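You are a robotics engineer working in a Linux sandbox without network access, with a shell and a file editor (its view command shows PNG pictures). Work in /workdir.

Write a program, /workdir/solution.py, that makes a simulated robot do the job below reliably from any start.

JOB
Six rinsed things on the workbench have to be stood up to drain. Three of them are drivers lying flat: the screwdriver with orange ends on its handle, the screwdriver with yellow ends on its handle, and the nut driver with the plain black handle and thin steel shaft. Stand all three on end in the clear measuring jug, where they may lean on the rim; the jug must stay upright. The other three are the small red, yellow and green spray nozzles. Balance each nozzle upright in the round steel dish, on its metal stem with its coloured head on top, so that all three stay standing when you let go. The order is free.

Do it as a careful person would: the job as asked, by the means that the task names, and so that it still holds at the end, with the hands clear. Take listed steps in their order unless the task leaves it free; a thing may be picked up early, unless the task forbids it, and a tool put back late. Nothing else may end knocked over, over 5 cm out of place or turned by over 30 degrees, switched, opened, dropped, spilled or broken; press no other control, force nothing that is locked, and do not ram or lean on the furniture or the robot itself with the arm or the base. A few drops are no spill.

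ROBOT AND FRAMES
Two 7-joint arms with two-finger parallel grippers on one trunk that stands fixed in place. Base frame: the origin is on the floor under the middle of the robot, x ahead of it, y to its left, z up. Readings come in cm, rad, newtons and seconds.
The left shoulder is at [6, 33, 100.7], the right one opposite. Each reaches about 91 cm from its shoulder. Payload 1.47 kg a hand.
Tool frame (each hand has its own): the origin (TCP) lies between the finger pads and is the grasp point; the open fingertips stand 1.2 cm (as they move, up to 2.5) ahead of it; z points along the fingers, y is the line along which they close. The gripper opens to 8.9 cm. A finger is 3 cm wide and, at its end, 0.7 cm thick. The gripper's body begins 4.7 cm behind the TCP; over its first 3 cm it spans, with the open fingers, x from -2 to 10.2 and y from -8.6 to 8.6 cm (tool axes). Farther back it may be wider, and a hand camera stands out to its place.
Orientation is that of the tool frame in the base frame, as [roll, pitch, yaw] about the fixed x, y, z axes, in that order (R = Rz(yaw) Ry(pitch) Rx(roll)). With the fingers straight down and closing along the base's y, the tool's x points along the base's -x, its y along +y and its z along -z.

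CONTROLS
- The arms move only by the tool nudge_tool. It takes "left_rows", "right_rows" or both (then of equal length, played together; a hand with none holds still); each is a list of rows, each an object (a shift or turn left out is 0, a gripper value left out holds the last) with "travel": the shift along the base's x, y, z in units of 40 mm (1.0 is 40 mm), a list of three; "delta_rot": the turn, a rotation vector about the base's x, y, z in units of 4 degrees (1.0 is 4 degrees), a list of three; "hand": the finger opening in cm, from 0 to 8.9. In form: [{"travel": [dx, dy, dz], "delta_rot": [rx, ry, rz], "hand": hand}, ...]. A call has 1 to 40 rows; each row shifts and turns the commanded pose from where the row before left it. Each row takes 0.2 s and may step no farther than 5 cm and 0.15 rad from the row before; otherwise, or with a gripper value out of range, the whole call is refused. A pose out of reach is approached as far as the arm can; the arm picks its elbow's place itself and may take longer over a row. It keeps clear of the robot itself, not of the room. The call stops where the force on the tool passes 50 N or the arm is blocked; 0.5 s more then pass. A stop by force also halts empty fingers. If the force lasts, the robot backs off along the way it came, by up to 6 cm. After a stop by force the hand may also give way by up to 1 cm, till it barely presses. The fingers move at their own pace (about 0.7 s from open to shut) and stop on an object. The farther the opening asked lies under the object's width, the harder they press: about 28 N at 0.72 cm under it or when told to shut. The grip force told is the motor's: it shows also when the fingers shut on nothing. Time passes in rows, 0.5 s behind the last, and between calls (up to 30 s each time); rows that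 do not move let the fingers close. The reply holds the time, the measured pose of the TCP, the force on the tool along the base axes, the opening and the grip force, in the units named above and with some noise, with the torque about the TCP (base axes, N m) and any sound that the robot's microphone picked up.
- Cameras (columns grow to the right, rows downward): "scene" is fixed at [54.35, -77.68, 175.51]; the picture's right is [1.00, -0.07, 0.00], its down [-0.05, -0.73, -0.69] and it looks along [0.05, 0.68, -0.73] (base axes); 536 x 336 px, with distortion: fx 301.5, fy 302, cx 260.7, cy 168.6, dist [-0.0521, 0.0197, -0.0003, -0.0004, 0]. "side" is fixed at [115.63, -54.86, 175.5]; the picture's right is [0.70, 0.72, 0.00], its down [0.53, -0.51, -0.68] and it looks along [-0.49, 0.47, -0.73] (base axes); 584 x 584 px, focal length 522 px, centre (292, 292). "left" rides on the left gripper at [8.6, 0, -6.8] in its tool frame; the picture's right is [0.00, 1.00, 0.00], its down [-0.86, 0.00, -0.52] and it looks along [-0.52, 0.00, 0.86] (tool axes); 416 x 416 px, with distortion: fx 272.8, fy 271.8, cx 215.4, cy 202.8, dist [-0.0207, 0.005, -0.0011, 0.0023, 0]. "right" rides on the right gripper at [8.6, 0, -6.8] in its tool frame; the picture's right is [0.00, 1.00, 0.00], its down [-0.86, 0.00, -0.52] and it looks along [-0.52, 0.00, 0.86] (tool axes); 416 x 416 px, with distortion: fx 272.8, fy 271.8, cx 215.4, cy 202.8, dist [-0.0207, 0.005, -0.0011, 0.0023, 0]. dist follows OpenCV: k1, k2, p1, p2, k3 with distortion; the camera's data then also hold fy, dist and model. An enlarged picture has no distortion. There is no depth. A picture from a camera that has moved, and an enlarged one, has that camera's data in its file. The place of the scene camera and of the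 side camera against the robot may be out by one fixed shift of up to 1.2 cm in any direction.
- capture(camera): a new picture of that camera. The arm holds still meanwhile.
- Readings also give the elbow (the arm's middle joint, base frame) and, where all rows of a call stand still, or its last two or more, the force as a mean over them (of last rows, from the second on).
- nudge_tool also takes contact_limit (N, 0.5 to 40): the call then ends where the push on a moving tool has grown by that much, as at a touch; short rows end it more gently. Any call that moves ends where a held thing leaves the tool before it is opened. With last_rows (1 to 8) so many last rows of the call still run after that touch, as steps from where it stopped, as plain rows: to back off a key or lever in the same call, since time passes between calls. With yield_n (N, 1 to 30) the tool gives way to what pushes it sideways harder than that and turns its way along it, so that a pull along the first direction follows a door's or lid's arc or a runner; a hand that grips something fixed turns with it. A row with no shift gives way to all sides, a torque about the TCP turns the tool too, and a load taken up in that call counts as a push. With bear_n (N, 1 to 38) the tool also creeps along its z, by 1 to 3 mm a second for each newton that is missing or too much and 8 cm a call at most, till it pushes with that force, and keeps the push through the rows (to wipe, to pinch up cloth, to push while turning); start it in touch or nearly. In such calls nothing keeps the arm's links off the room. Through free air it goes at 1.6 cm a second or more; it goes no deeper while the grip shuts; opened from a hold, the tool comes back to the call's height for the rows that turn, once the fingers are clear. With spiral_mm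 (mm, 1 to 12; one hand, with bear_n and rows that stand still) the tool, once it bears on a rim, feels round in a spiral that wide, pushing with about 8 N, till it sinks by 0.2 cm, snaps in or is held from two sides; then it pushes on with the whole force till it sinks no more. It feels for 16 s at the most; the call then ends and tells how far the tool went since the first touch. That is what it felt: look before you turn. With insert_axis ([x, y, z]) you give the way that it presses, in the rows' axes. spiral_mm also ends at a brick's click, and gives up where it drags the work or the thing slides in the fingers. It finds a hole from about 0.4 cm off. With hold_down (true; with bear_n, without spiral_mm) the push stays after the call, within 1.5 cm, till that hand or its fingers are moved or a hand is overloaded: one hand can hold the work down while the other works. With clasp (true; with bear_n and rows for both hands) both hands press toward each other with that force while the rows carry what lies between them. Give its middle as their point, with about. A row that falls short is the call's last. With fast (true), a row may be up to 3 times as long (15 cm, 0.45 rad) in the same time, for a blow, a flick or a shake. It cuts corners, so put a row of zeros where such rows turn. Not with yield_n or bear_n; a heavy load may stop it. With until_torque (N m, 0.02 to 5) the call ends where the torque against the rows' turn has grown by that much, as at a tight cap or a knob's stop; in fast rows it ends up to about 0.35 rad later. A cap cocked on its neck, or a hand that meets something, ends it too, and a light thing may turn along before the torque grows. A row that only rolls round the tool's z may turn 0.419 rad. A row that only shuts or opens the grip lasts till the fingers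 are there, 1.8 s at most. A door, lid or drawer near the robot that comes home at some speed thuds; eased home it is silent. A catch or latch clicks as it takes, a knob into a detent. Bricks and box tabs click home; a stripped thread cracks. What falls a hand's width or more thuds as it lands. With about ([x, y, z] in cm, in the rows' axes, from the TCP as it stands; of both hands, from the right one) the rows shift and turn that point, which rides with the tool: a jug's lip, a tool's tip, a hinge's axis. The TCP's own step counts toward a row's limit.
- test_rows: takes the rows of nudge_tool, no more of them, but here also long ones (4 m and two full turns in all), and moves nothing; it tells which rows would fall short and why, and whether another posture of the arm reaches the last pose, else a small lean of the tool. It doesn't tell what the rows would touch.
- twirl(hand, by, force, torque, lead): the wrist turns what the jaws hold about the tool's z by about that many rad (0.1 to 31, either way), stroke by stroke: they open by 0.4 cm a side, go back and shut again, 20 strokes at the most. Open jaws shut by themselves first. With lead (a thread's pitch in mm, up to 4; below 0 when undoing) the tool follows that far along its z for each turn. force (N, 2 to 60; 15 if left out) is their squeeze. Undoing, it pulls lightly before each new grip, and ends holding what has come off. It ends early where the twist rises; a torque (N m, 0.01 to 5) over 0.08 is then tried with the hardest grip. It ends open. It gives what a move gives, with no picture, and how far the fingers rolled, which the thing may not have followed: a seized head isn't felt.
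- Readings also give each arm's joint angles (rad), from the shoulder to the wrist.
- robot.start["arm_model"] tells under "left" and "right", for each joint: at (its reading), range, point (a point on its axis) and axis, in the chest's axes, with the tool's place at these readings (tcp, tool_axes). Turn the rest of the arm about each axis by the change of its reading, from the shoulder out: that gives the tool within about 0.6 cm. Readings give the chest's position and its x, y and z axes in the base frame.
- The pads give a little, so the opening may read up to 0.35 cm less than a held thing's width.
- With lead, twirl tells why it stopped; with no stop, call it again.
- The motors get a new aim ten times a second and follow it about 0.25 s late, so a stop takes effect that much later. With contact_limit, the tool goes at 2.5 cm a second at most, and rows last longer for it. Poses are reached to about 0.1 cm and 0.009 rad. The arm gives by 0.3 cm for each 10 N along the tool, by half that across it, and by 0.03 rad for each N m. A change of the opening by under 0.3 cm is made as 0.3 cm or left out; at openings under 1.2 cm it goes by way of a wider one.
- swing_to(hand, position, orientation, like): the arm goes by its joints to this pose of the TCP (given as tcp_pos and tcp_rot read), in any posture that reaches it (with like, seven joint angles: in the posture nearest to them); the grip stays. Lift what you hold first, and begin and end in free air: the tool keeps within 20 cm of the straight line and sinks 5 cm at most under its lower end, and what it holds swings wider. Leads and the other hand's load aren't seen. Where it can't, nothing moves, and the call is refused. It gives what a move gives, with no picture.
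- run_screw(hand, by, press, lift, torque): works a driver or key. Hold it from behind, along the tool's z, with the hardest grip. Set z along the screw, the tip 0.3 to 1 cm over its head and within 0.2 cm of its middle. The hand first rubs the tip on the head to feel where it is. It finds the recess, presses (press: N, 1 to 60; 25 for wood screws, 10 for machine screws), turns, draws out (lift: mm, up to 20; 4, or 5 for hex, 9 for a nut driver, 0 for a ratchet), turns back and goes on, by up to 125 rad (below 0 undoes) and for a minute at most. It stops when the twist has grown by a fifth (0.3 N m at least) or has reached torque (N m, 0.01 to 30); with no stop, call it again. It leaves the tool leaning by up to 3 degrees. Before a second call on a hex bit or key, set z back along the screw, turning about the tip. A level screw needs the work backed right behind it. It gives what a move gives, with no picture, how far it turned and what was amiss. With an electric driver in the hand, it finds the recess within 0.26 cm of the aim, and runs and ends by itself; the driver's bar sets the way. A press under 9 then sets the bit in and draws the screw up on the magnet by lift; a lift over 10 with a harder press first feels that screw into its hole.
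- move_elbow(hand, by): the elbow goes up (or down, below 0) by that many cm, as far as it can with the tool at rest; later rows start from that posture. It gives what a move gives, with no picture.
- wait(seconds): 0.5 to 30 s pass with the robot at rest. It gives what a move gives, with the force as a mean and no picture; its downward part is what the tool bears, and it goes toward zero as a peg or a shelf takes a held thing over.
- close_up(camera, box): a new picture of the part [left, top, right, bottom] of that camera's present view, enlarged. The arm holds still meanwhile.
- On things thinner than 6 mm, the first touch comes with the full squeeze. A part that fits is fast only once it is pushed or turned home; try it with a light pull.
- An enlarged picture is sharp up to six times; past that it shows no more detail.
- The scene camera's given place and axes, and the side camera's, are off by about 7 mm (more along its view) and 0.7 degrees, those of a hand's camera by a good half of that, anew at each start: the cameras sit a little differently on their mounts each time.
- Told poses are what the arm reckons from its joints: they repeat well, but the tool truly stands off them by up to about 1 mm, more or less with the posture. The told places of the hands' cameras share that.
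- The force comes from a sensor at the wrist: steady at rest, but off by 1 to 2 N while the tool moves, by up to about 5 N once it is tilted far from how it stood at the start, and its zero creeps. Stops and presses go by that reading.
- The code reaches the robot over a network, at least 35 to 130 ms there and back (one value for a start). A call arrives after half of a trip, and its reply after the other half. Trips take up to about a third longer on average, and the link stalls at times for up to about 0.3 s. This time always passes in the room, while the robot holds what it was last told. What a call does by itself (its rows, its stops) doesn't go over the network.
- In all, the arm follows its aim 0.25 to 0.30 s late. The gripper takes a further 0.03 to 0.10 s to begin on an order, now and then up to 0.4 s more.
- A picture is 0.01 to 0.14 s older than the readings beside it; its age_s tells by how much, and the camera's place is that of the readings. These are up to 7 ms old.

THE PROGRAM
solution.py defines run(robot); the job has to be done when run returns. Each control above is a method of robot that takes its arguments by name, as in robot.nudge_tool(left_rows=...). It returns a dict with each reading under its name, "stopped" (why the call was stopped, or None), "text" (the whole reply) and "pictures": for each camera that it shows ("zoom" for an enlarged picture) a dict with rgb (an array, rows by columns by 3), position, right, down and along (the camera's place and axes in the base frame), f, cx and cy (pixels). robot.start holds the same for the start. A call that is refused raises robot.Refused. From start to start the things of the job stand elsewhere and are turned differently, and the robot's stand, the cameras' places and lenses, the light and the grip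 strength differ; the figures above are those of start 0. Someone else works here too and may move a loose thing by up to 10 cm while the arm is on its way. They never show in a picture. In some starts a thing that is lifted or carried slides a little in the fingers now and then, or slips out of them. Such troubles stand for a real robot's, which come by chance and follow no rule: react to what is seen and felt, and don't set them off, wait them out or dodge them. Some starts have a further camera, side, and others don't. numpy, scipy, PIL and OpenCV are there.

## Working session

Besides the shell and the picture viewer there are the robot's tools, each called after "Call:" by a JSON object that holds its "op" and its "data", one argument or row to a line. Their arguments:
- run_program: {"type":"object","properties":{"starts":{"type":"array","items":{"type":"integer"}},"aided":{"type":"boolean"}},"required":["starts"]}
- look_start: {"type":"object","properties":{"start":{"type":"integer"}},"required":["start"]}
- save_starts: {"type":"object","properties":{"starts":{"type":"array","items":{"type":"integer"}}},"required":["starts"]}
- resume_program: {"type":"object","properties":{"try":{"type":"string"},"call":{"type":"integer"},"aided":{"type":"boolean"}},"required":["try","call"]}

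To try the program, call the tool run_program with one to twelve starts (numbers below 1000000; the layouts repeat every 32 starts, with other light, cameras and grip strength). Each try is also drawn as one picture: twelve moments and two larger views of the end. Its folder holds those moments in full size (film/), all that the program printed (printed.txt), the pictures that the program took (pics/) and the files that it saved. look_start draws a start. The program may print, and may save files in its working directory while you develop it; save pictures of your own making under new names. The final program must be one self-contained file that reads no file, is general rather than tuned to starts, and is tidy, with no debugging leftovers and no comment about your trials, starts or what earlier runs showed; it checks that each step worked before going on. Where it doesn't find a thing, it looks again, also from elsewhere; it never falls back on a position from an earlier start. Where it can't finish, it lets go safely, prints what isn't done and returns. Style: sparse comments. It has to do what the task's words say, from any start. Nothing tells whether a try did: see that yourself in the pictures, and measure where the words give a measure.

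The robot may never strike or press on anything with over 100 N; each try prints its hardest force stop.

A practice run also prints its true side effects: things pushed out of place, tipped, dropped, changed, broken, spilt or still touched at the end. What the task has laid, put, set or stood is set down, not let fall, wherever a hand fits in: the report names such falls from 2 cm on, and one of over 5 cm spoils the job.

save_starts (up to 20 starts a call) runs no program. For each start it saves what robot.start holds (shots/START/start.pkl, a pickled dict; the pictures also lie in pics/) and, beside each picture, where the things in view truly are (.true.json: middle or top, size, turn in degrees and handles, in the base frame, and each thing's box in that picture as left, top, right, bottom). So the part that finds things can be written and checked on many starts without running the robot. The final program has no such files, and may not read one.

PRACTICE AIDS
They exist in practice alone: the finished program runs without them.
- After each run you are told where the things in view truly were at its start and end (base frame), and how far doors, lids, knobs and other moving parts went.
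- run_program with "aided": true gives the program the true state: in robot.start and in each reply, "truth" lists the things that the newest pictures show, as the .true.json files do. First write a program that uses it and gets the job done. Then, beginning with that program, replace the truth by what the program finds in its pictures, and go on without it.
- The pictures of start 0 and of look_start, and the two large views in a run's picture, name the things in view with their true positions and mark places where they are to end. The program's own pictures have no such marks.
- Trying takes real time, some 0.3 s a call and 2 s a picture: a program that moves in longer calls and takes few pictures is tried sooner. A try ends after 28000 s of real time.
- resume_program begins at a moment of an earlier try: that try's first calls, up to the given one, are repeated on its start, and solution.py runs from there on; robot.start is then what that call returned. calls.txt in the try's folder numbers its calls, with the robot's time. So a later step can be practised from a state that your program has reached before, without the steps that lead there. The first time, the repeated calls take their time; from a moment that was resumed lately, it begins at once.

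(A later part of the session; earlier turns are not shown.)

```bash
cd /workdir/dev; cat job.py
```

```text
from survey import *
# ---
HARD, TRIES = 7.5, 9


class Job(Survey):
    """Stands the things up; source is where the load came from, spans where drivers and nozzles may be laid."""

    def __init__(self, robot):
        super().__init__(robot)
        self.doubted, self.source, self.spans = {}, None, None

    def goal(self, arm, name, held, avoid=()):
        if name in DRIVERS:
            return jug_goal(self.scene, arm, name, held, self.done.intersection(DRIVERS), avoid)
        return dish_goal(self.scene, arm, name, held, sorted(self.done.intersection(NOZZLES)))

    def plan(self, name, limit=np.inf):
        """The best (cost, arm, grip, where to take it, where to stand it), or None."""
        scene, thing = self.scene, self.scene.things[name]
        for arm in self.by_reach(thing[0]):
            plans = {}
            for grip, pick in reachable(scene, arm, standing_grips(scene, arm, name)):
                held = in_tool(thing, grip.p, grip.R)
                angle = round(np.degrees(np.arctan2(held[1][0], held[1][2])) / 4)
                if angle not in plans and pick.cost + 1 < min([limit, *(plan[0] for plan in plans.values())]):
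                    goal = self.goal(arm, name, held)
                    plans[angle] = pick.cost + goal.cost if goal else np.inf, arm, grip, pick, goal
            best = min(plans.values(), key=lambda plan: plan[0], default=None)
            if best and best[0] < limit:
                return best
        return None

    def insist(self, seen, name, place):
        """Raises Trouble if a thing isn't seen in its place, unless that place has been doubted and measured again."""
        if not seen and (name not in self.doubted or distance(self.doubted[name], place) > 0.6):
            self.doubted[name] = place
            raise Trouble(f'the {name} was not where it had been')

    def check_place(self, arm, name):
        """Looks whether the thing under the hand is still where it was measured; returns a small correction."""
        origin, axis = self.scene.things[name]
        view = arm.look()
        if name in DRIVERS:
            pose, quality = find_drivers(view, self.scene.bench, [name], np.r_[origin[:2], bearing(axis)])[name]
            shift = level(pose - origin)
            note('shift', shift, apart(pose[2], bearing(axis)), quality)  # dev
            seen = quality > 0.42 and abs(shift @ axis) < 1.6 and abs(np.cross(shift, axis)[2]) < 0.6
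            self.insist(seen, name, origin)
            return np.zeros(3)
        shifts = [level(view.eye + ray * (origin[2] - view.eye[2]) / ray[2] - origin)
                  for _, _, ray in self.heads(view, name)]
        shift = min(shifts, key=np.linalg.norm, default=10 * UP)
        note('shift', shift)  # dev
        seen = np.linalg.norm(shift) < 0.7
        self.insist(seen, name, origin)
        self.scene.things[name] = origin + seen * shift, axis
        return seen * shift

    def check_vessel(self, view, name):
        """Raises Trouble if the picture shows the jug or the dish in a new place."""
        known = getattr(self.scene, name)
        (best, quality), (_, fit) = (VESSELS[name][0](view, self.scene.bench, near) for near in (None, known))
        note(name, best, quality, fit)  # dev
        try:
            self.insist(quality < max(0.45, 1.4 * fit + 0.05) or not 1.3 < distance(best, known) < 13, name, known)
        except Trouble:
            self.move_vessel(name, best, True)
            raise

    def take(self, arm, name, pick, opening):
        tag('take', name, pick.p, pick.R[:, 2], 'q', pick.q)  # dev
        arm.grip(opening)
        self.go(arm, pick.q)
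        p = pick.p + self.check_place(arm, name)
        if not (arm.line(p + 3.5 * UP, pick.R, touch=4) and arm.line(p, pick.R, step=0.25, touch=4)):
            if arm.pose()[0][2] > p[2] + 0.5:
                raise Trouble('the fingers met something on the way down')
            arm.line(arm.pose()[0] + 0.2 * UP)
        arm.grip(0)
        arm.rest()
        arm.opening = float(arm.reading('grip_width'))
        self.done.discard(name)
        if not (2.3 if name in DRIVERS else 0.6) < arm.opening < 3.8:
            arm.grip(opening)
            raise Trouble('the grip missed')
        arm.load, arm.held = name, in_tool(self.scene.things.pop(name), *arm.pose())
        note('expect', dev_centre(name, arm.held), arm.held[1])  # dev
        self.source = pick._replace(p=arm.pose()[0])

    def carry(self, arm, goal, away):
        arm.carry(self.scene, goal.p + away, goal.R, goal.q, self.other(arm))

    def set_down(self, arm, goal, early, late):
        """Lowers the load till it touches; True if that is between early above and late below the goal."""
        if not arm.line(goal.p + goal.away * early / goal.away[2], goal.R, step=0.35, touch=2.5):
            return False
        arm.rest()
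        touched = not arm.line(goal.p - late * UP, goal.R, step=0.055, touch=1.6)
        arm.rest()
        note('touch', touched, arm.pose()[0] - goal.p)  # dev
        return touched

    def let_go(self, arm):
        name = arm.load
        self.scene.things[name] = in_base(arm.held, *arm.pose())
        self.hints[name] = self.scene.things[name][0]
        arm.grip(arm.opening + (1.3 if name in DRIVERS else 1.0))
        arm.rest()

    def lay_down(self, arm, goal):
        self.carry(arm, goal, 2 * UP)
        self.set_down(arm, goal, 1.2, 0.8)
        self.let_go(arm)
        arm.line(arm.pose()[0] + 7 * UP, step=1.0)

    def turn_round(self, name):
        """Puts a thing down anew, so that it is easier to take."""
        tag('turn', name)  # dev
        scene, thing = self.scene, self.scene.things[name]
        for planner, arm in itertools.product((standing_move, turning_move), self.by_reach(thing[0])):
            move = planner(scene, arm, name, self.spans[name in NOZZLES])
            if move:
                grip, pick, goal = move
                note('turn plan', planner.__name__, goal.p, goal.R[:, 2])  # dev
                self.park(self.other(arm))
                self.take(arm, name, pick, grip.opening)
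                self.lay_down(arm, goal)
                return True
        return False

    def make_room(self, name):
        """Moves a neighbour out of the way of a thing that cannot be taken."""
        scene = self.scene
        gaps = {other: spacing(scene.balls(name), scene.balls(other)) for other in scene.things
                if other != name and not (other in DRIVERS and other in self.done)}
        neighbours = [other for other in sorted(gaps, key=gaps.get) if gaps[other] < 3.5]
        return not self.plan(name) and any(self.turn_round(other) for other in neighbours)

    def see_held(self, arm, watcher, goal):
        """Brings the driver over the jug, measures how it sits in the fingers and checks the jug's place."""
        p, views, poses = goal.p + goal.away, [], []
        asides = [way * unit(np.cross(UP, p - watcher.pose()[0])) for way in (5, -5)]
        aside = min(asides, key=lambda aside: (arm.solve(p + 1.3 * aside, goal.R, goal.q) is None,
                                               abs(self.scene.bench.depth(p + aside) - SAFE_DEPTH)))
        self.carry(arm, goal, goal.away + aside * (arm.solve(p + aside, goal.R, goal.q) is not None))
        for point in (p + aside, p):
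            arm.line(point, goal.R, step=1.5)
            arm.rest()
            views.append(watcher.look())
            poses.append(arm.pose())
            dev_held(arm, poses[-1])  # dev
        held, quality = fit_held(views, poses, arm.load, arm.held)
        note('held', dev_centre(arm.load, held), held[1], 'was', arm.held[1], quality)  # dev
        if quality > 0.3:
            arm.held = held
        self.check_vessel(views[1], 'jug')

    def stand_driver(self, name, arm, grip, pick, goal):
        watcher, avoid = self.other(arm), []
        busy = np.concatenate([arm.body(q, arm.balls()) for q in np.linspace(pick.q, goal.q, 5)])
        watch = watch_goal(self.scene, watcher, np.r_[busy, carried(arm.balls(), goal.p, goal.R)], goal.R)
        self.park(watcher)
        arm.grip(grip.opening)
        self.go(arm, pick.q)
        if watch is not None:
            watcher.grip(OPEN)
            self.go(watcher, watch)
        self.take(arm, name, pick, grip.opening)
        if watch is None:
            self.carry(arm, goal, goal.away)
        else:
            self.check_vessel(watcher.look(), 'jug')
        for _ in range(3):
            tag('carry', name, goal.cost, goal.R[:, 2], goal.q)  # dev
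            if watch is not None:
                self.see_held(arm, watcher, goal)
            goal = self.goal(arm, name, arm.held, avoid)
            if goal is None:
                raise Trouble('it does not fit in as it is held')
            self.go(arm, goal.q)
            if self.set_down(arm, goal, 1.0, 1.8):
                break
            arm.line(goal.p + goal.away, goal.R, step=1.0)
            avoid.append(bearing(goal.away))
        else:
            raise Trouble('it did not reach the bottom of the jug')
        self.let_go(arm)
        self.done.add(name)
        p = arm.pose()[0] + UP
        arm.line(p - 2 * goal.R[:, 2], step=0.6)
        arm.line(p - 6 * goal.R[:, 2], step=1.0)
        arm.line(p - 8 * goal.R[:, 2] + 8 * UP)

    def stand_nozzle(self, name, arm, grip, pick, goal):
        self.park(self.other(arm))
        self.take(arm, name, pick, grip.opening)
        if abs(arm.opening - 2 * HEAD_RADIUS) > 0.3:
            raise Trouble('it sits askew in the fingers')
        tag('carry', name, goal.cost, goal.R[:, 2], goal.q)  # dev
        self.carry(arm, goal, 4 * UP)
        self.check_vessel(arm.look(), 'dish')
        if not self.set_down(arm, goal, 1.2, 0.8):
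            raise Trouble('it did not reach the bottom of the dish')
        self.let_go(arm)
        self.done.add(name)
        arm.line(arm.pose()[0] + 6 * UP, step=0.7)

    def stand(self, name):
        stood = set(self.done)
        self.inspect('jug' if name in DRIVERS else 'dish')
        if stood - self.done:
            raise Trouble('another thing has fallen over and goes first')
        if name not in self.done:
            self.locate(name)
        if name in self.done:
            return
        plan = self.plan(name, HARD)
        for _ in range(4):
            if plan or not (self.turn_round(name) or self.make_room(name)):
                break
            self.locate(name)
            plan = self.plan(name)
        plan = plan or self.plan(name)
        if plan is None:
            raise Trouble('there is no way to take it')
        (self.stand_driver if name in DRIVERS else self.stand_nozzle)(name, *plan[1:])

    def free_hand(self, arm):
        """Lifts the hand clear; what it holds goes back, or else down where it is."""
        top, (p, R) = self.scene.bench.top, arm.pose()
        with contextlib.suppress(Trouble):
            if arm.load and distance(p, self.source.p) + abs(p[2] - self.source.p[2]) < 0.5:
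                self.let_go(arm)
            if p[2] < top + 28:
                arm.line(p + (20 if arm.load in DRIVERS and R[2] @ arm.held[1] < -0.7 else 8) * UP, step=0.8)
            if arm.load:
                self.lay_down(arm, self.source)
        with contextlib.suppress(Trouble):
            if arm.load:
                arm.line(level(arm.pose()[0]) + top * UP, step=0.25, touch=2.5)
                self.let_go(arm)
                arm.line(arm.pose()[0] + 12 * UP, step=1.0)

    def attempt(self, step, name):
        """Runs a step on a thing; returns the trouble that ended it, if any, with the hands free again."""
        try:
            step(name)
        except Exception as trouble:
            print(f'{name}: {trouble}')
            note(__import__('traceback').format_exc()) if not isinstance(trouble, Trouble) else None  # dev
            note('TROUBLE', name, trouble)  # dev
            for arm in self.arms:
                self.free_hand(arm)
            return trouble
        return None

    def order(self, names):
        """The cheapest order in which to stand these drivers, after its cost."""
        things, options = self.scene.things, [(0, [])] * (not names)
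        for name in names:
            plan, lying = self.plan(name, HARD), things.pop(name)
            if plan:
                _, _, grip, _, goal = plan
                things[name] = in_base(in_tool(lying, grip.p, grip.R), goal.p, goal.R)
                self.done.add(name)
            cost, rest = self.order([other for other in names if other != name])
            options.append((cost + (plan[0] if plan else HARD + len(rest)), [name] + rest))
            things[name] = lying
            self.done.discard(name)
        return min(options)

    def span(self, vessel):
        """The stretch of the bench that a vessel and its things take up."""
        scene = self.scene
        points = [scene.balls(name)[:, :3] for name in VESSELS[vessel][2] if name in scene.things]
        across = np.vstack([*points, self.hints.get(vessel, np.zeros(3))]) @ scene.bench.across
        return across.min() - 2, across.max() - 2

    def work(self):
        self.prepare()
        self.spans = [self.span(vessel) for vessel in VESSELS]
        seen = [name for name in DRIVERS if name in self.scene.things and self.scene.jug is not None]
        tries = dict.fromkeys([*self.order(seen)[1], *DRIVERS, *NOZZLES], 0)
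        note('order', list(tries))  # dev

        def left():
            return [name for name in tries if name not in self.done and tries[name] < TRIES]

        while left():
            name = min(left(), key=lambda name: tries[name] // 3)
            tries[name] += 3 if isinstance(self.attempt(self.stand, name), Lost) else 1
            for vessel in () if left() else VESSELS:
                self.attempt(self.inspect, vessel)
        tag('final')  # dev
        for arm in self.arms:
            self.park(arm)


def run(robot):
    job = Job(robot)
    try:
        job.work()
    except Exception as trouble:
        print(f'Stopped: {trouble}')
        note(__import__('traceback').format_exc())  # dev
    finally:  # dev
        dump()  # dev
    undone = [name for name in (*DRIVERS, *NOZZLES) if name not in job.done]
    print('Not done: ' + ', '.join(undone) if undone else 'All six things stand.')
```

```bash
cd /workdir/dev; cat arm.py plan.py
```

```text
from scene import *
# ---
OPEN, SAFE_DEPTH = 8.9, 13


class Trouble(Exception):
    """A step did not go as planned."""


class Lost(Trouble):
    """A thing was not found anywhere."""


class Refusal(Trouble):
    """The robot refused a call and did not move."""


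class Arm(Kin):
    """One arm; load names what it holds, and held is that thing's (origin, axis) in the tool frame."""

    def __init__(self, robot, name, readings):
        super().__init__(robot.start, name)
        self.robot, self.name, self.readings = robot, name, readings
        self.side = 1 if name == 'left' else -1
        self.mount, self.opening = np.zeros(4), float(self.reading('grip_width'))
        self.load = self.held = None
        self.home = self.solve(np.array([44.0, 37 * self.side, 126]), tilted(0, 45))

    def reading(self, key):
        return np.array(self.readings[f'{self.name}_{key}'], float)

    def pose(self):
        return self.reading('tcp_pos'), Rotation.from_euler('xyz', self.reading('tcp_rot')).as_matrix()

    def call(self, control, **arguments):
        try:
            reply = getattr(self.robot, control)(**arguments)
        except self.robot.Refused as refusal:
            raise Refusal(f'the robot refused: {refusal}') from None
        self.readings.update(reply)
        trace(self, control, arguments, reply)  # dev
        if self.load and self.reading('grip_width') < 0.35:
            self.load, self.opening = None, 0.0
            raise Trouble('it slipped out of the fingers')
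        return reply['stopped']

    def rest(self, seconds=0.5):
        self.call('wait', seconds=seconds)

    def look(self):
        self.rest()
        reply = self.robot.capture(camera=self.name)
        keep(self, reply['pictures'][self.name], reply)  # dev
        return View(reply['pictures'][self.name], self.mount)

    def grip(self, opening):
        self.load = None
        if abs(opening - self.opening) > 0.25:
            self.call('nudge_tool', **{f'{self.name}_rows': [{'hand': float(opening)}]})
            self.opening = float(self.reading('grip_width'))

    def rows(self, poses):
        return [{'travel': list((b - a) / 4), 'delta_rot': list(np.degrees(rotvec(B @ A.T)) / 4)}
                for (a, A), (b, B) in zip([self.pose(), *poses], poses)]

    def follow(self, poses, touch=None):
        """Takes the tool through the poses, a row for each; False if it was stopped."""
        rows, limit = self.rows(poses), {} if touch is None else {'contact_limit': touch}
        return not any(self.call('nudge_tool', **{f'{self.name}_rows': rows[done:done + 40]}, **limit)
                       for done in range(0, len(rows), 40))

    def is_at(self, p, R):
        at, now = self.pose()
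        return np.linalg.norm(at - p) < 0.7 and np.linalg.norm(rotvec(R @ now.T)) < 0.06

    def line(self, p, R=None, step=2.0, touch=None):
        """Moves the tool straight; True if it got there without a stop."""
        at, now = self.pose()
        R = now if R is None else R
        spin = rotvec(R @ now.T)
        count = int(max(np.linalg.norm(p - at) / step, np.linalg.norm(spin) / 0.08)) + 1
        shares = np.arange(1, count + 1) / count
        poses = [(at + share * (p - at), cv2.Rodrigues(share * spin)[0] @ now) for share in shares]
        return self.follow(poses, touch) and self.is_at(p, R)

    def swing(self, goal):
        """Takes the tool along the path that a straight move of the joints would give."""
        start = self.reading('joint angles')
        poses = [self.forward(q)[:2] for q in np.linspace(start, goal, 21)]
        pace = max(max(np.linalg.norm(b - a) / 4.3, np.linalg.norm(rotvec(B @ A.T)) / 0.135)
                   for (a, A), (b, B) in zip(poses, poses[1:]))
        shares = np.linspace(0, 1, int(20 * pace * (1.8 if self.load else 1)) + 3)[1:]
        shares = shares ** 2 * (3 - 2 * shares) if self.load else shares
        p, R = poses[-1]
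        if not self.follow([self.forward(start + share * (goal - start))[:2] for share in shares]):
            raise Trouble('the arm was stopped on its way')
        note('   off', np.abs(self.reading('joint angles') - goal).max(), goal)  # dev
        there = self.is_at(p, R)
        if not there or np.abs(self.reading('joint angles') - goal).max() > 2.0:
            note('   SHORT', there, self.reading('joint angles'), goal)  # dev
            with contextlib.suppress(Refusal) if there else contextlib.nullcontext():
                self.call('swing_to', hand=self.name, position=list(p), like=list(goal),
                          orientation=list(Rotation.from_matrix(R).as_euler('xyz')))

    def balls(self):
        hand = hand_balls(self.opening)
        return np.r_[hand, thing_balls(self.load, *self.held)] if self.load else hand

    def body(self, q, balls):
        """Those tool-frame balls, and more along the forearm, in the base frame."""
        p, R, points, _ = self.forward(q)
        return np.r_[carried(balls, p, R), np.c_[np.linspace(points[3], points[4], 5), np.full(5, 5.2)]]

    def travel(self, scene, goal, other):
        """Goes to the joint angles by the clearest of a few routes, keeping a load low and over the bench."""
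        start, balls, bench = self.reading('joint angles'), self.balls(), scene.bench
        obstacle = other.body(other.reading('joint angles'), other.balls())

        def gaps(bodies):
            return np.minimum(scene.gap(bodies), spacing(bodies, obstacle) - 3)

        def rate(a, b):
            bodies = np.array([self.body(q, balls) for q in np.linspace(a, b, int(np.abs(b - a).max() / 0.06) + 2)])
            room, fingers = gaps(bodies), bodies[:, 0, :3]
            cost = 0.3 + np.abs(b - a).max() + np.sum(ramp(room, 5, -5) ** 2) + 100 * (room.min() < least)
            risk = 0.2 * ramp(bench.depth(fingers), 7, -3) + 0.05 * ramp(fingers[:, 2] - bench.top, 10, 60)
            return cost + risk.sum() * bool(self.load)

        def beside(q):
            p, R = self.forward(q)[:2]
            inward = np.clip(12 - bench.depth(p), -6, 6 * bool(self.load)) * bench.inward
            shifts = [rise * UP + pull * inward for rise in (6, 13, 22) for pull in (0, 1)]
            shifts += [rise * UP + inward + way * bench.across for rise in (2, 12) for way in (13, -13)]
            options = [self.solve(p + shift, R, q) for shift in shifts]
            return [option for option in options if option is not None]

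        least = min(1.0, gaps(np.array([self.body(q, balls) for q in (start, goal)])).min() - 0.3)
        best = rate(start, goal), [goal]
        if best[0] > 0.8 + np.abs(goal - start).max():
            outs = [(0, [])] + [(rate(start, q), [q]) for q in beside(start) + [self.home]]
            ins = [(0, [])] + [(rate(q, goal), [q]) for q in beside(goal)]
            for (first, out), (last, into) in itertools.product(outs, ins):
                a, b = (out or [start])[0], (into or [goal])[0]
                if first + last + np.abs(b - a).max() < best[0]:
                    best = min(best, (first + last + rate(a, b), out + into + [goal]), key=lambda route: route[0])
        note('route', len(best[1]), round(best[0], 1))  # dev
        if best[0] >= 100:
            raise Trouble('there is no clear way')
        for q in best[1]:
            self.swing(q)

    def low_paths(self, scene, p, R, goal):
        """Paths (points, turns, pace) to (p, R) with the load as low as there is room, farthest from the edge first."""
        bench, start, balls, (at, now) = scene.bench, self.reading('joint angles'), self.balls(), self.pose()
        middle, shares = thing_balls(self.load, *self.held)[:, :3].mean(0), np.linspace(0, 1, 25)
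        line = level(np.linspace(at + now @ middle, p + R @ middle, len(shares)))
        inward = np.outer((SAFE_DEPTH - bench.depth(line)) * ramp(np.abs(shares - 0.5), 0.5, 0.3), bench.inward)
        heights, paths = bench.top + np.arange(2, 48, 1.25), []
        for pull, stretch in itertools.product((0, 0.5, 1), ((0, 1), (0.1, 0.6), (0.4, 0.9))):
            turns = np.array([self.forward(start + share * (goal - start))[1] for share in ramp(shares, *stretch)])
            points = level(line + pull * inward - turns @ middle)
            gaps = scene.gap(carried(balls, points[:, None] + np.outer(heights, UP), turns[:, None]))
            blocked = gaps < min(1.5, gaps[[0, -1], -1].min() - 0.1)
            if blocked[:, -1].any():
                continue
            needed = maximum_filter1d(np.max(blocked * heights, 1) + 2, 3)
            needed = np.r_[at[2], np.maximum(needed, heights[0]), p[2]]
            points = np.r_[[at], points, [p]]
            points[:, 2] = np.minimum(np.maximum.accumulate(needed), np.maximum.accumulate(needed[::-1])[::-1])
            turns = Rotation.from_matrix(np.r_[[now], turns, [R]])
            steps = np.maximum(np.linalg.norm(np.diff(points, axis=0), axis=1) / 2.2,
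                               (turns[1:] * turns[:-1].inv()).magnitude() / 0.08)
            load = (points + turns.apply(middle))[1:]
            depth, bounce = bench.depth(load), 1.5 + 0.45 * (load[:, 2] - bench.top)
            risk = steps @ (np.exp(-depth / bounce) + np.exp((depth - 2 * SAFE_DEPTH) / bounce) + 0.02)
            paths.append((risk, points, turns, np.cumsum(np.r_[0, steps + 1e-3])))
        return [path[1:] for path in sorted(paths, key=lambda path: path[0])]

    def can_follow(self, scene, poses, other):
        """Whether the arm reaches all the poses in turn, clear of the scene and of the other arm."""
        q, obstacle = self.reading('joint angles'), other.body(other.reading('joint angles'), other.balls())
        for p, R in poses:
            before, q = q, self.solve(p, R, q)
            if q is None or np.abs(q - before).max() > 0.9:
                return False
            if scene.gap(self.body(q, np.empty((0, 4)))) < 2 or spacing(self.body(q, self.balls()), obstacle) < 4:
                return False
        with contextlib.suppress(self.robot.Refused):
            return 'fall short' not in self.robot.test_rows(**{f'{self.name}_rows': self.rows(poses)})['text']
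        return False

    def carry(self, scene, p, R, goal, other):
        """Takes the load to the pose (p, R), which lies near the joint angles of goal."""
        for points, turns, pace in self.low_paths(scene, p, R, goal):
            if self.can_follow(scene, list(zip(points, turns.as_matrix()))[1:], other):
                shares = np.linspace(0, 1, int(pace[-1]) + 4)[1:]
                times = pace[-1] * shares ** 2 * (3 - 2 * shares)
                path = np.array([np.interp(times, pace, part) for part in points.T]).T
                note('low path', len(path), 'top', points[:, 2].max(), 'depth', scene.bench.depth(points[12]))  # dev
                if not self.follow(list(zip(path, Slerp(pace, turns)(times.clip(0, pace[-1])).as_matrix()))):
                    raise Trouble('the arm was stopped on its way')
                break
        if not self.is_at(p, R):
            note('HIGH PATH')  # dev
            at = self.pose()[0]
            self.line(at + np.clip(scene.bench.top + 12 - at[2], 0, 8) * UP, step=1.0)
            self.travel(scene, goal, other)
            self.line(p, R, step=1.0)
from arm import *
# ---
Grip = collections.namedtuple('Grip', 'cost p R opening')
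# A pose to move to from p + away, and the joint angles there.
Goal = collections.namedtuple('Goal', 'cost p R away q')
GRIP_FROM_TIP = 17.6


def in_tool(thing, p, R):
    """A thing's place in the tool frame once the fingers have centred it."""
    return R.T @ (thing[0] - p) * [1, 0, 1], unit(R.T @ thing[1] * [1, 0, 1])


def in_base(held, p, R):
    return p + R @ held[0], R @ held[1]


def upright(held, azimuth):
    """The tool orientation that holds the thing on end, with the fingers pointing toward azimuth."""
    across = heading(azimuth + 90) * (1 if held[1][0] > 0.05 else -1)
    in_hand = np.array([held[1], [0, 1, 0], np.cross(held[1], [0, 1, 0])])
    return np.array([-UP, across, np.cross(-UP, across)]).T @ in_hand


def clearance(scene, balls, p, R, away, skip):
    shares = np.linspace(0, 1, int(np.linalg.norm(away) / 1.8) + 2)
    return scene.gap(carried(balls, p + np.outer(shares, away), R), skip).min()


def reach(scene, arm, p, R, away, cost=0.0):
    """The goal, if the arm can come straight to it from that far away."""
    path = [arm.solve(p, R)]
    for share in np.linspace(0, 1, int(np.linalg.norm(away) / 8.5) + 2)[1:]:
        q = None if path[-1] is None else arm.solve(p + share * away, R, path[-1])
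        if q is None or np.abs(q - path[-1]).max() > 0.9:
            return None
        path.append(q)
    if scene.gap(arm.body(path[0], np.empty((0, 4)))) < 2:
        return None
    return Goal(cost + max(map(strain, path)), p, R, away, path[-1])


def best_goal(scene, arm, options, room):
    """The cheapest reachable option (cost, p, R, away); the less room an option leaves, the more it costs."""
    best = None
    for cost, p, R, away in sorted(options, key=lambda option: option[0]):
        if best and cost > best.cost - 0.3:
            break
        gap = room(p, R, away)
        cost += 4 * ramp(gap, 1.3, 0.3) ** 2
        goal = reach(scene, arm, p, R, away, cost) if gap > 0.3 and not (best and cost > best.cost) else None
        if goal and not (best and goal.cost > best.cost):
            best = goal
    return best


def clear_grips(scene, name, options):
    """Grips, best first, from options (cost, point on the tool's axis, R); the fingers reach almost to the ground."""
    (origin, axis), balls, grips = scene.things[name], scene.balls(name), []
    lowest = scene.ground(origin) + (0.5 if axis[2] < -0.9 else 1.3 if axis[2] > 0.9 else 0.3)
    for cost, point, R in options:
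        openings = 5.2, 4.4
        if name in NOZZLES:
            sides = (balls[:, :3] - point) @ R[:, 1] + [balls[:, 3], -balls[:, 3]]
            point, openings = point + R[:, 1] * (sides.min() + sides.max()) / 2, np.ptp(sides) + [2.2, 1.0, 0.4]
        for rank, opening in enumerate(openings):
            corners = np.array([(x, y * (opening / 2 + 0.75), 2.5) for x in (-1.5, 1.5) for y in (-1, 1)])
            p = point + R[:, 2] * (lowest - point[2] - (corners @ R[2]).min()) / R[2, 2]
            bite = 2.5 - ((point if name in DRIVERS or axis[2] > 0.9 else origin) - p) @ R[:, 2]
            gap = clearance(scene, hand_balls(opening), p, R, 8 * UP, [name]) if bite > 0.25 else 0
            if gap > (0.3 if name in DRIVERS else 0.12):
                tightness = 0.5 * rank ** 2 + 3 * ramp(gap, 1.15, 0.3) + 2 * ramp(bite, 0.6, 0.25)
                grips.append(Grip(cost + tightness, p, R, opening))
    return sorted(grips, key=lambda grip: grip.cost)


def reachable(scene, arm, grips):
    """The first dozen grips that the arm can come down on, as (grip, goal), best first."""
    picks = ((grip, reach(scene, arm, grip.p, grip.R, 8 * UP, grip.cost)) for grip in grips)
    return sorted(itertools.islice((pick for pick in picks if pick[1]), 12), key=lambda pick: pick[1].cost)


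def lying_grips(scene, name, options):
    """Grips across a lying thing from options (cost, way behind its origin, pitch to its foot, roll, camera side)."""
    origin, axis = scene.things[name]
    poses = []
    for cost, behind, pitch, roll, side in options:
        R = turn(unit(level(axis)), roll) @ tilted(bearing(side * axis), side * pitch)
        # A nozzle's head lies so low that only the finger's lower corner reaches it.
        corner = np.clip(2 * R[2, 0], -0.7, 0.7) * (name in NOZZLES)
        poses.append((cost + abs(roll) / 8, origin - behind * axis + corner * R[:, 0], R))
    return clear_grips(scene, name, poses)


def standing_grips(scene, arm, name):
    """Grips with which a thing can be stood up."""
    origin, axis = scene.things[name]
    if name in DRIVERS:
        options = [(abs(pitch - 17) / 14, GRIP_FROM_TIP - DRIVERS[name][1], pitch, roll, -1)
                   for pitch in (-12, -5, 3, 10, 17, 24) for roll in (0, -8, 8)]
        return lying_grips(scene, name, options)
    if axis[2] > 0.9:
        return []
    if axis[2] > -0.9:
        options = [(abs(pitch - 24) / 10, 0, pitch, roll, -1) for pitch in (8, 13, 18, 24, 28) for roll in (0, -8, 8)]
        return lying_grips(scene, name, options)
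    natural = bearing(origin - arm.shoulder)
    return clear_grips(scene, name, [(abs(swerve) / 50 + abs(tilt - 26) / 15, origin, tilted(natural + swerve, tilt))
                                     for swerve in range(-80, 81, 20) for tilt in (0, 12, 22, 31, 40)])


def jug_goal(scene, arm, name, held, standing, avoid=()):
    """Where the tool stands the held driver in the jug: foot near the middle, handle at the rim, clear of others."""
    tip = DRIVERS[name][1]
    floor = np.r_[scene.jug[:2], scene.bench.top + JUG_FLOOR]
    natural = bearing(floor - arm.shoulder)
    taken = [bearing(scene.things[other][0] - 4 * scene.things[other][1] - floor) for other in standing]
    load, hand, opened = thing_balls(name, *held), hand_balls(3.4), hand_balls(4.8)
    options = []
    for lean, foot in itertools.product(natural + np.arange(0, 360, 15), (1.2, 2.0, 0.0, -1.5)):
        rest = JUG_RADIUS - 0.55 - handle_radius(14.1 - tip)
        tilt = turn(heading(lean + 90), np.degrees(np.arctan2(rest - foot, JUG_HEIGHT - JUG_FLOOR)))
        away = (24.5 if standing else 17.5) * (UP + 0.14 * heading(lean))
        cost = (apart(lean, natural) / 60 * (not standing) + sum(abs(apart(lean, other) - 120) / 25 for other in taken)
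                + 1.5 * abs(foot - 1.2) + sum(2 * ramp(apart(lean, other), 50, 0) for other in avoid))
        for swerve in range(-60, 61, 20):
            R = tilt @ upright(held, natural + swerve)
            p = floor + foot * heading(lean) - R @ (held[0] + tip * held[1])
            options.append((cost + abs(swerve) / 50, p, R, away))

    def room(p, R, away):
        return min(clearance(scene, hand, p, R, away / 2, [name]),
                   clearance(scene, opened, p + UP, R, -6 * R[:, 2], [name]),
                   clearance(scene, load[:-2], p, R, away, [name, 'jug']) + 0.2)

    return best_goal(scene, arm, options, room)


def dish_goal(scene, arm, name, held, standing):
    """Where the tool stands the held nozzle in the dish: at the hardest free corner of the easiest triangle."""
    middle = np.r_[scene.dish, scene.bench.top + DISH_FLOOR + HEAD_HEIGHT]
    natural = bearing(middle - arm.shoulder)
    balls = np.r_[hand_balls(3.1), thing_balls(name, *held)[:1]]
    turns = [(abs(swerve) / 80, upright(held, natural + swerve)) for swerve in range(-75, 76, 15)]

    def corner_goal(head, later):
        def room(p, R, away):
            gaps = [spacing(carried(balls, p, R), thing_balls(name, other, -UP)) for other in later]
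            return min([clearance(scene, balls, p, R, away, [name]), *gaps])

        return best_goal(scene, arm, [(cost, head - R @ held[0], R, 6 * UP) for cost, R in turns], room)

    best = np.inf, None
    for radius, phase in itertools.product((2.8, 3.5), range(0, 120, 15)):
        corners, goals = [middle + radius * heading(natural + phase + angle) for angle in (0, 120, 240)], []
        for other in standing:
            corners.pop(np.linalg.norm(corners - scene.things[other][0], axis=1).argmin())
        cost = radius - 2.8
        for head in corners:
            if cost < best[0]:
                goals.append(corner_goal(head, [other for other in corners if other is not head]))
                cost += goals[-1].cost if goals[-1] else 8
        if cost < best[0] and any(goals):
            best = cost, max(filter(None, goals), key=lambda goal: goal.cost)._replace(cost=cost / len(corners))
    return best[1]


def watch_goal(scene, arm, busy, R):
    """Joint angles from which the arm sees the jug, and a driver held over it with orientation R, from the side."""
    best = np.inf, None
    for back, swerve, way in itertools.product((32, 38, 45, 54), range(-45, 46, 15), (1, -1)):
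        azimuth, cost = bearing(way * R[:, 1]) + swerve, back / 10 + abs(swerve) / 20
        facing = tilted(azimuth, 121 - np.degrees(np.arctan2(20, back)))
        eye = np.r_[scene.jug[:2], scene.bench.top + 44] - back * heading(azimuth)
        q = arm.solve(eye - facing @ LENS, facing) if cost < best[0] else None
        if q is not None:
            body = arm.body(q, hand_balls(OPEN))
            cost += strain(q) + 1.5 * ramp(q[3], 2.2, 2.6)
            if cost < best[0] and scene.gap(body) > 3 and spacing(body, busy) > 9:
                best = cost, q
    return best[1]


def loose_grips(scene, arm, name):
    """Any grips with which a thing can be moved."""
    origin, axis = scene.things[name]
    if axis[2] > 0.9:
        natural = bearing(origin - arm.shoulder)
        options = [(abs(swerve) / 60 + (tilt < 45), origin + 2.8 * UP, tilted(natural + swerve, tilt))
                   for swerve in range(-180, 180, 15) for tilt in (50, 40, 0)]
        return clear_grips(scene, name, options)
    if name in DRIVERS:
        options = [(abs(pitch) / 15 + (behind < 2), behind, pitch, roll, side)
                   for behind in (DRIVERS[name][0] - 6.3, 1.6) for pitch in (0, -10, 10, -20, 20, -30, 30)
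                   for roll in (0, -9, 9, -17, 17) for side in (1, -1) if side * pitch > -25]
        return lying_grips(scene, name, options)
    options = []
    for skew, shift, tilt in itertools.product(range(-175, 180, 15), (0, -0.9, 0.9), (8, -8, 20, 33, 46)):
        R, off = tilted(bearing(axis) + skew, tilt), min(abs(skew), 180 - abs(skew))
        cost = np.interp(off, [10, 25, 65, 85], [0, 1.5, 3, 1.5]) + abs(shift) + abs(tilt) / 20
        options.append((cost, origin + shift * R[:, 0], R))
    return clear_grips(scene, name, options)


def free_places(scene, name, span, standing=False):
    """Free places (origin, axis, yaw) where a thing could stand, or lie pointing away from the robot, nearest first."""
    bench, (origin, axis), places = scene.bench, scene.things[name], []
    lying = (AXIS_HEIGHT, 0) if name in DRIVERS else (LYING_HEIGHT, LYING_SLOPE)
    height, slope = (HEAD_HEIGHT, 90) if standing else lying
    swerves, depths = [0] if standing else range(-100, 101, 20), range(6, 13 if name in DRIVERS else 17, 2)
    for swerve, depth, across in itertools.product(swerves, depths, np.arange(*span, 3)):
        point, yaw = bench.point(depth, across, height), bearing(bench.inward) + swerve
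        balls = thing_balls(name, point, sloping(yaw, slope))
        reaches = balls[:, :3] @ bench.across
        inside = bench.depth(balls[:, :3]).min() > 1.8 and span[0] < reaches.min() and reaches.max() < span[1]
        if inside and scene.ground(point) == bench.top and scene.things_gap(balls, [name]) > 1.5:
            gap = scene.gap(balls[:7] + [0, 0, 1.5, 0], [name])
            if gap > 2.2 and scene.gap(balls + [0, 0, 1.3, 0], [name]) > 0.3:
                cost = distance(point, origin) / 12 + apart(yaw, bearing(axis)) / 150 + 2 * ramp(gap, 5, 2)
                places.append((cost + ramp(depth, 12, 6) * (name in NOZZLES), point, sloping(yaw, slope), yaw))
    return [place[1:] for place in sorted(places, key=lambda place: place[0])]


def standing_move(scene, arm, name, span):
    """A (grip, where to take it, where to put it) that stands a nozzle on a free part of the bench, or None."""
    picks = reachable(scene, arm, standing_grips(scene, arm, name))[:4] if name in NOZZLES else []
    places = [place[0] for place in free_places(scene, name, span, True)[:12]] if picks else []
    for point, (grip, pick) in itertools.product(places, picks):
        held, natural = in_tool(scene.things[name], grip.p, grip.R), bearing(point - arm.shoulder)
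        turns = [(abs(swerve) / 80, upright(held, natural + swerve)) for swerve in range(-75, 76, 15)]
        goal = best_goal(scene, arm, [(cost, point - R @ held[0], R, 7 * UP) for cost, R in turns],
                         lambda p, R, away: clearance(scene, hand_balls(3.1), p, R, away, [name]))
        if goal:
            return grip, pick, goal
    return None


def turning_move(scene, arm, name, span):
    """A (grip, where to take it, where to put it) that leaves a thing easy to stand up, or None."""
    origin, axis = scene.things[name]

    def spins(R, target, yaw):
        spin = turn(UP, yaw - bearing(axis if axis[2] < 0.9 else R[:, 0]))
        if axis[2] > 0.9:
            # A nozzle that rests on its head is tipped as far as the hand can tilt back.
            return [tilted(yaw, -25) @ R.T if R[2, 0] > 0.5 else spin]
        return [align(spin @ axis, target) @ spin] + [spin] * int(scene.ground(origin) > scene.bench.top)

    picks = reachable(scene, arm, loose_grips(scene, arm, name)) if axis[2] > -0.9 else []
    for point, target, yaw in free_places(scene, name, span)[:150] if picks else ():
        scene.things[name] = point, target
        easy = any(reach(scene, arm, grip.p + 2 * unit(level(grip.p - arm.shoulder)), grip.R, 8 * UP)
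                   for grip in standing_grips(scene, arm, name)[:3] if grip.cost < 1.5)
        scene.things[name] = origin, axis
        for grip, pick in picks if easy else ():
            for spin in spins(grip.R, target, yaw):
                p, R = point + spin @ (grip.p - origin), spin @ grip.R
                if clearance(scene, hand_balls(grip.opening), p, R, 7 * UP, [name]) > 0.3:
                    if goal := reach(scene, arm, p, R, 7 * UP):
                        return grip, pick, goal
    return None
```

```bash
cd /workdir; grep -hE ' (top|bench) ' runs/02[0-3]_*/log.txt | awk '{ if ($3=="top") printf "top %s q %.2f | ", $4,$5; else print "bench", $4,$5,$6 }' | head -60; for d in runs/023_start139; do grep -E 'TROUBLE|== (take|turn|carry)|touch|nozzle .*\[' $d/log.txt | grep -v TRUE | grep -v ' head ' | head -40; done
```

```text
top 86.85 q 0.43 | bench 86.09 52.94 0.1
bench path 55 top
bench path 40 top
bench path 62 top
bench path 23 top
bench path 25 top
bench path 16 top
top 86.06 q 0.43 | bench 86.03 62.71 -0.1
bench path 62 top
bench path 65 top
bench path 51 top
bench path 28 top
bench path 22 top
bench path 20 top
bench path 21 top
bench path 25 top
top 85.96 q 0.49 | bench 86.02 52.81 0.06
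bench path 39 top
bench path 47 top
bench path 40 top
bench path 40 top
bench path 21 top
bench path 35 top
bench path 13 top
top 85.94 q 0.53 | bench 85.96 57.81 0.06
bench path 43 top
bench path 37 top
bench path 60 top
bench path 16 top
bench path 17 top
bench path 18 top
top 85.85 q 0.52 | bench 85.97 57.85 0.04
bench path 63 top
bench path 68 top
bench path 59 top
bench path 23 top
bench path 22 top
bench path 21 top
bench path 58 top
top 85.96 q 0.47 | bench 86.11 57.96 -0.21
bench path 44 top
bench path 39 top
bench path 5 top
bench path 57 top
bench path 21 top
bench path 16 top
bench path 19 top
bench path 42 top
bench path 26 top
bench path 13 top
bench path 48 top
bench path 35 top
bench path 11 top
top 85.9 q 0.48 | bench 86.02 57.96 -0.04
bench path 40 top
bench path 38 top
bench path 60 top
bench path 18 top
bench path 23 top
bench path 15 top
  43.0 #26 saw red nozzle [ 84.31 -37.71  89.46] 4
  43.0 #26 saw yellow nozzle [ 65.4  -27.67  89.46] 4
  43.0 #26 saw green nozzle [ 74.14 -43.55  89.46] 4
 166.8 #74 == take orange screwdriver [67.06 28.61 90.35] [ 0.18  0.14 -0.98] q [ 0.03  0.35  0.11  1.59 -0.22  1.06 -2.94]
 179.3 #83 == carry orange screwdriver 0.85 [ 0.73 -0.59 -0.35] [ 0.19  0.58  0.1   1.06  0.84  0.49 -0.91]
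 229.2 #101 touch True [-0.08 -0.22 -1.16]
 267.3 #117 == take yellow screwdriver [67.4  34.81 90.07] [ 0.29 -0.   -0.96] q [ 0.49  0.31 -0.59  1.75  0.26  0.84  2.94]
 279.4 #126 == carry yellow screwdriver 1.27 [ 0.52 -0.85 -0.11] [-0.17  0.37  0.14  1.24  1.42  1.05 -1.49]
 333.3 #142 touch True [ 0.14 -0.04 -0.65]
 370.4 #158 == take nut driver [71.14 48.29 90.07] [ 0.29  0.01 -0.96] q [-0.26  0.46  0.01  1.47  0.07  0.91  2.91]
 383.3 #167 == carry nut driver 1.34 [ 0.92  0.39 -0.09] [ 0.76  0.28 -0.13  1.38 -1.47  1.03  1.59]
 451.1 #186 touch True [ 0.28 -0.31 -1.36]
 475.3 #201 nozzle red nozzle 1.49 [-0.19 -0.94 -0.29]
 475.3 #201 == turn red nozzle
 475.3 #201 == take red nozzle [ 84.18 -38.62  90.15] [ 0.54 -0.06 -0.84] q [-0.06  0.74 -0.01  1.16 -0.03  0.66  0.06]
 501.0 #210    HELD spray nozzle [-1.13 -0.2   2.28] tilt 14
 502.3 #211    HELD spray nozzle [-1.09 -0.26  2.31] tilt 14
 503.4 #212    HELD spray nozzle [-1.09 -0.27  2.33] tilt 14
 509.5 #213    HELD spray nozzle [-1.13 -0.2   2.29] tilt 14
 510.6 #214    HELD spray nozzle [-1.13 -0.19  2.29] tilt 14
 510.6 #214 touch True [ 0.06  0.04 -0.01]
 523.5 #224 saw red nozzle [ 81.56 -37.13  89.46] 2
 530.6 #230 nozzle red nozzle 0.1 [0. 0. 1.]
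 530.6 #230 == turn red nozzle
 530.6 #230 == take red nozzle [ 80.98 -36.88  91.  ] [ 0.68  0.35 -0.64] q [-0.32  0.58  0.27  1.5   0.8   0.45 -1.25]
 555.1 #239 TROUBLE red nozzle the grip missed
 570.0 #250 nozzle red nozzle 0.12 [0. 0. 1.]
 570.0 #250 == turn red nozzle
 570.0 #250 == take red nozzle [ 80.69 -36.81  91.  ] [ 0.68  0.35 -0.64] q [-0.32  0.57  0.27  1.52  0.81  0.45 -1.26]
 593.7 #259 TROUBLE red nozzle the grip missed
 608.8 #270 nozzle red nozzle 0.12 [0. 0. 1.]
 608.8 #270 == turn red nozzle
 608.8 #270 == take red nozzle [ 80.49 -36.76  91.  ] [ 0.68  0.35 -0.64] q [-0.32  0.56  0.27  1.53  0.82  0.45 -1.26]
 632.5 #279 TROUBLE red nozzle the grip missed
 647.7 #290 nozzle yellow nozzle 1.55 [-0.59 -0.75 -0.29]
 647.7 #290 == take yellow nozzle [ 65.21 -27.76  90.08] [-0.19 -0.24 -0.95] q [ 0.2   0.68 -0.03  1.02 -0.19  1.67 -0.74]
 667.8 #298 == carry yellow nozzle 5.11 [ 0.76 -0.3  -0.57] [ 0.35  0.5  -0.24  1.66 -1.22  0.38  1.61]
 676.1 #299    HELD spray nozzle [1.16 0.09 2.25] tilt 73
 677.2 #300    HELD spray nozzle [1.17 0.02 2.2 ] tilt 73
 677.2 #301    HELD spray nozzle [1.19 0.12 2.23] tilt 73
```

```bash
cd /workdir; for d in runs/0[12]*_*; do [ -f $d/log.txt ] && echo -n "$(basename $d) $(grep -E '#[0-9]+ top ' $d/log.txt | head -1 | awk '{printf "%s q%.2f", $4,$5}') $(grep -E '#[0-9]+ bench ' $d/log.txt | head -1| awk '{print $4}') | "; done | fold -w 200; echo; cat dev/rec.py dev/devlog.py dev/pv.py; cat /tmp/ed.py
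```

```text
012_start52  86.09 | 013_start52  86.13 | 014_start52  86.34 | 015_start66  85.89 | 015_start70  86.01 | 015_start74  85.84 | 015_start76  86.46 | 015_start78  85.91 | 015_start81  85.51 | 015_start86
  86.2 | 015_start88  85.91 | 016_start33 86.44 q0.42 86.13 | 016_start34 85.96 q0.53 86.07 | 016_start36 85.94 q0.54 86.1 | 016_start39 85.96 q0.41 86.0 | 017_start34 85.94 q0.54 85.93 | 017_start35 
86.6 q0.41 85.96 | 017_start36 85.94 q0.53 86.08 | 017_start41 86.69 q0.42 86.1 | 018_start100 85.9 q0.57 86.03 | 018_start101 85.96 q0.49 86.1 | 018_start103 86.19 q0.45 86.19 | 018_start104 86.06 q0
.43 86.03 | 018_start105 86.85 q0.43 86.09 | 018_start35 86.69 q0.42 86.0 | 018_start96 85.9 q0.44 86.09 | 018_start97 86.5 q0.41 86.15 | 019_start106 86.0 q0.51 86.08 | 019_start107 86.81 q0.32 86.05
 | 019_start108 86.9 q0.41 86.11 | 019_start109 86.0 q0.43 86.05 | 019_start110 86.0 q0.52 86.07 | 019_start111 85.96 q0.51 86.16 | 019_start112 85.9 q0.55 86.06 | 019_start113 85.96 q0.54 85.98 | 019
_start114 86.79 q0.39 86.07 | 019_start115 85.96 q0.49 85.93 | 019_start116 85.96 q0.57 86.01 | 019_start117 86.0 q0.50 86.08 | 021_start105 86.85 q0.43 86.09 | 021_start109 86.06 q0.43 86.03 | 021_st
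art117 85.96 q0.49 86.02 | 021_start118 85.94 q0.53 85.96 | 021_start119 85.85 q0.52 85.97 | 021_start120 85.96 q0.47 86.11 | 021_start121 85.9 q0.48 86.02 | 021_start122 85.81 q0.53 86.03 | 022_start
102 85.85 q0.47 85.95 | 022_start123 85.9 q0.45 86.05 | 022_start124 85.79 q0.54 86.07 | 022_start125 85.85 q0.51 85.78 | 022_start126 85.77 q0.51 86.02 | 022_start127 86.04 q0.50 86.14 | 022_start128
 86.04 q0.44 86.08 | 022_start129 85.9 q0.49  | 022_start132 85.81 q0.47 85.91 | 022_start133 86.65 q0.42 86.06 | 022_start98 86.31 q0.53 86.46 | 022_start99 86.6 q0.39 86.1 | 023_start129 86.0 q0.49 
86.04 | 023_start134 86.0 q0.49 86.01 | 023_start135 86.79 q0.44 86.09 | 023_start136 85.81 q0.52 85.94 | 023_start137 86.81 q0.44 86.1 | 023_start138 85.96 q0.48 86.07 | 023_start139 86.94 q0.37 86.9
4 | 023_start140 86.75 q0.42 86.01 | 023_start141 86.0 q0.47 86.04 | 023_start142 86.1 q0.54 86.14 | 023_start143 85.79 q0.50 86.07 | 023_start144 86.04 q0.51 86.02 | 
"""recorded pictures of full runs, with truth"""
import sys; sys.path.insert(0,'/workdir/dev')
import pickle,glob,re,numpy as np
from find import *
np.set_printoptions(precision=2, suppress=True, linewidth=170)
TN={'cross screwdriver':'orange screwdriver','flat screwdriver':'yellow screwdriver','nut driver':'nut driver'}
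def runs(pat='0[1-9][0-9]'):
    for d in sorted(glob.glob(f'/workdir/runs/{pat}_start*')):
        if int(d.split('/')[-1][:3])<14: continue
        try: P=pickle.load(open(d+'/views.pkl','rb'))
        except Exception: continue
        if not P or not P[0]['truth']: continue
        l=[l for l in open(d+'/log.txt') if ' bench ' in l][-1].split()
        yield d.split('/')[-1],P,Bench(86.0 if d.endswith('start52') else float(l[-3]),float(l[-1]),float(l[-2]))
def view(p): return View(p['pic'],p['mount'])
def lying(p):
    out={}
    for t in p['truth'] or []:
        if t['name'] in TN and t['centre'][2]<87.8:
            k=TN[t['name']]; b,tip=DRIVERS[k]
            out[k]=np.r_[(np.array(t['centre'])-heading(t['yaw'])*(tip-b)/2)[:2],t['yaw']]
    return out
def jug(p):
    for t in p['truth'] or []:
        if t['name']=='measuring jug': return np.r_[(np.array(t['centre'])-1.45*heading(t['yaw']))[:2],t['yaw']]
def dish(p):
    for t in p['truth'] or []:
        if 'dish' in t['name']: return np.array(t['centre'][:2])
import pickle
np.set_printoptions(precision=2, suppress=True, linewidth=200)
DEV = dict(t=0, n=0, seen={}, pics=[], tag='')
def note(*a):
    open('log.txt', 'a').write('%6.1f #%d ' % (DEV['t'], DEV['n']) + ' '.join(str(round(x, 2) if isinstance(x, float) else x) for x in a) + '\n')
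DEVNAME = {'orange screwdriver': 'cross screwdriver', 'yellow screwdriver': 'flat screwdriver', 'nut driver': 'nut driver'}
def truth_log(arm, reply):
    DEV.setdefault('arms', {})[arm.name] = arm
    for t in reply.get('truth') or []:
        if not any(w in t['name'] for w in ('driver', 'jug', 'dish', 'nozzle')): continue
        c = np.array(t['centre'])
        if any(a.load and t['name'] == DEVNAME.get(a.load, 'spray nozzle') and np.linalg.norm(c - a.pose()[0]) < (12 if a.load in DRIVERS else 4) for a in DEV['arms'].values()):
            a = [a for a in DEV['arms'].values() if a.load][0]; p, R = a.pose()
            note('   HELD', t['name'], R.T @ (c - p), 'tilt', t['tilt']); continue
        key = (t['name'], tuple(c))
        if key not in DEV['seen']:
            DEV['seen'][key] = 1; note('   TRUE', t['name'], c, t['yaw'], t['tilt'])
def trace(arm, control, arguments, reply):
    DEV['t'] = reply['time']; DEV['n'] += 1
    if control != 'wait' or arm.load:
        note(' ', arm.name[0], control[:5], arm.reading('tcp_pos'), 'w', arm.reading('grip_width'), 'g', arm.reading('gripper_force'), 'F', arm.reading('contact_force'), 'T', np.round(100 * arm.reading('torque'), 1), reply['stopped'] or '', [l for l in reply['text'].split('\n') if 'sound' in l or 'heard' in l] or '')
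    if control == 'swing_to' and np.abs(arm.reading('joint angles') - arguments['like']).max() > 0.15:
        note('   POSTURE', arm.reading('joint angles'), 'like', np.array(arguments['like']))
    truth_log(arm, reply)
def keep(arm, picture, reply):
    DEV['n'] += 1
    DEV['pics'].append(dict(n=DEV['n'], tag=DEV['tag'], hand=arm.name, pic=picture, mount=arm.mount, pose=arm.pose(), w=arm.opening, truth=reply.get('truth')))
    truth_log(arm, reply)
def tag(*a):
    DEV['tag'] = ' '.join(map(str, a)); note('==', *a)
def dump():
    pickle.dump(DEV['pics'], open('views.pkl', 'wb'))
def dev_centre(name, held):
    return held[0] + held[1] * ((DRIVERS[name][1] - DRIVERS[name][0]) / 2 if name in DRIVERS else 0.97)
def dev_held(arm, pose):
    DEV['pics'][-1].update(holder=pose, held=arm.held, load=arm.load)
import sys,pickle,numpy as np
from PIL import Image, ImageDraw
# pv.py out cols size run:idx,idx ...
out=sys.argv[1]; cols=int(sys.argv[2]); size=int(sys.argv[3]); ims=[]
for a in sys.argv[4:]:
    run,sel=a.split(':'); P=pickle.load(open(f'/workdir/runs/{run}/views.pkl','rb'))
    idx=[int(i) for i in sel.split(',')] if sel[0].isdigit() else [i for i,p in enumerate(P) if p['tag'].startswith(sel)]
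    for i in idx:
        m=Image.fromarray(np.uint8(P[i]['pic']['rgb'])).resize((size,size),Image.LANCZOS)
        ImageDraw.Draw(m).text((2,2),f"{run[-7:]} {i} #{P[i]['n']} {P[i]['tag'][:22]}",fill=(0,255,255)); ims.append(m)
rows=(len(ims)+cols-1)//cols; W=Image.new('RGB',(cols*size,rows*size))
for i,m in enumerate(ims): W.paste(m,(i%cols*size,i//cols*size))
W.save(out)
def sub(f, a, b):
    s = open(f).read()
    assert s.count(a) == 1, (f, s.count(a), a)
    open(f, 'w').write(s.replace(a, b))
```

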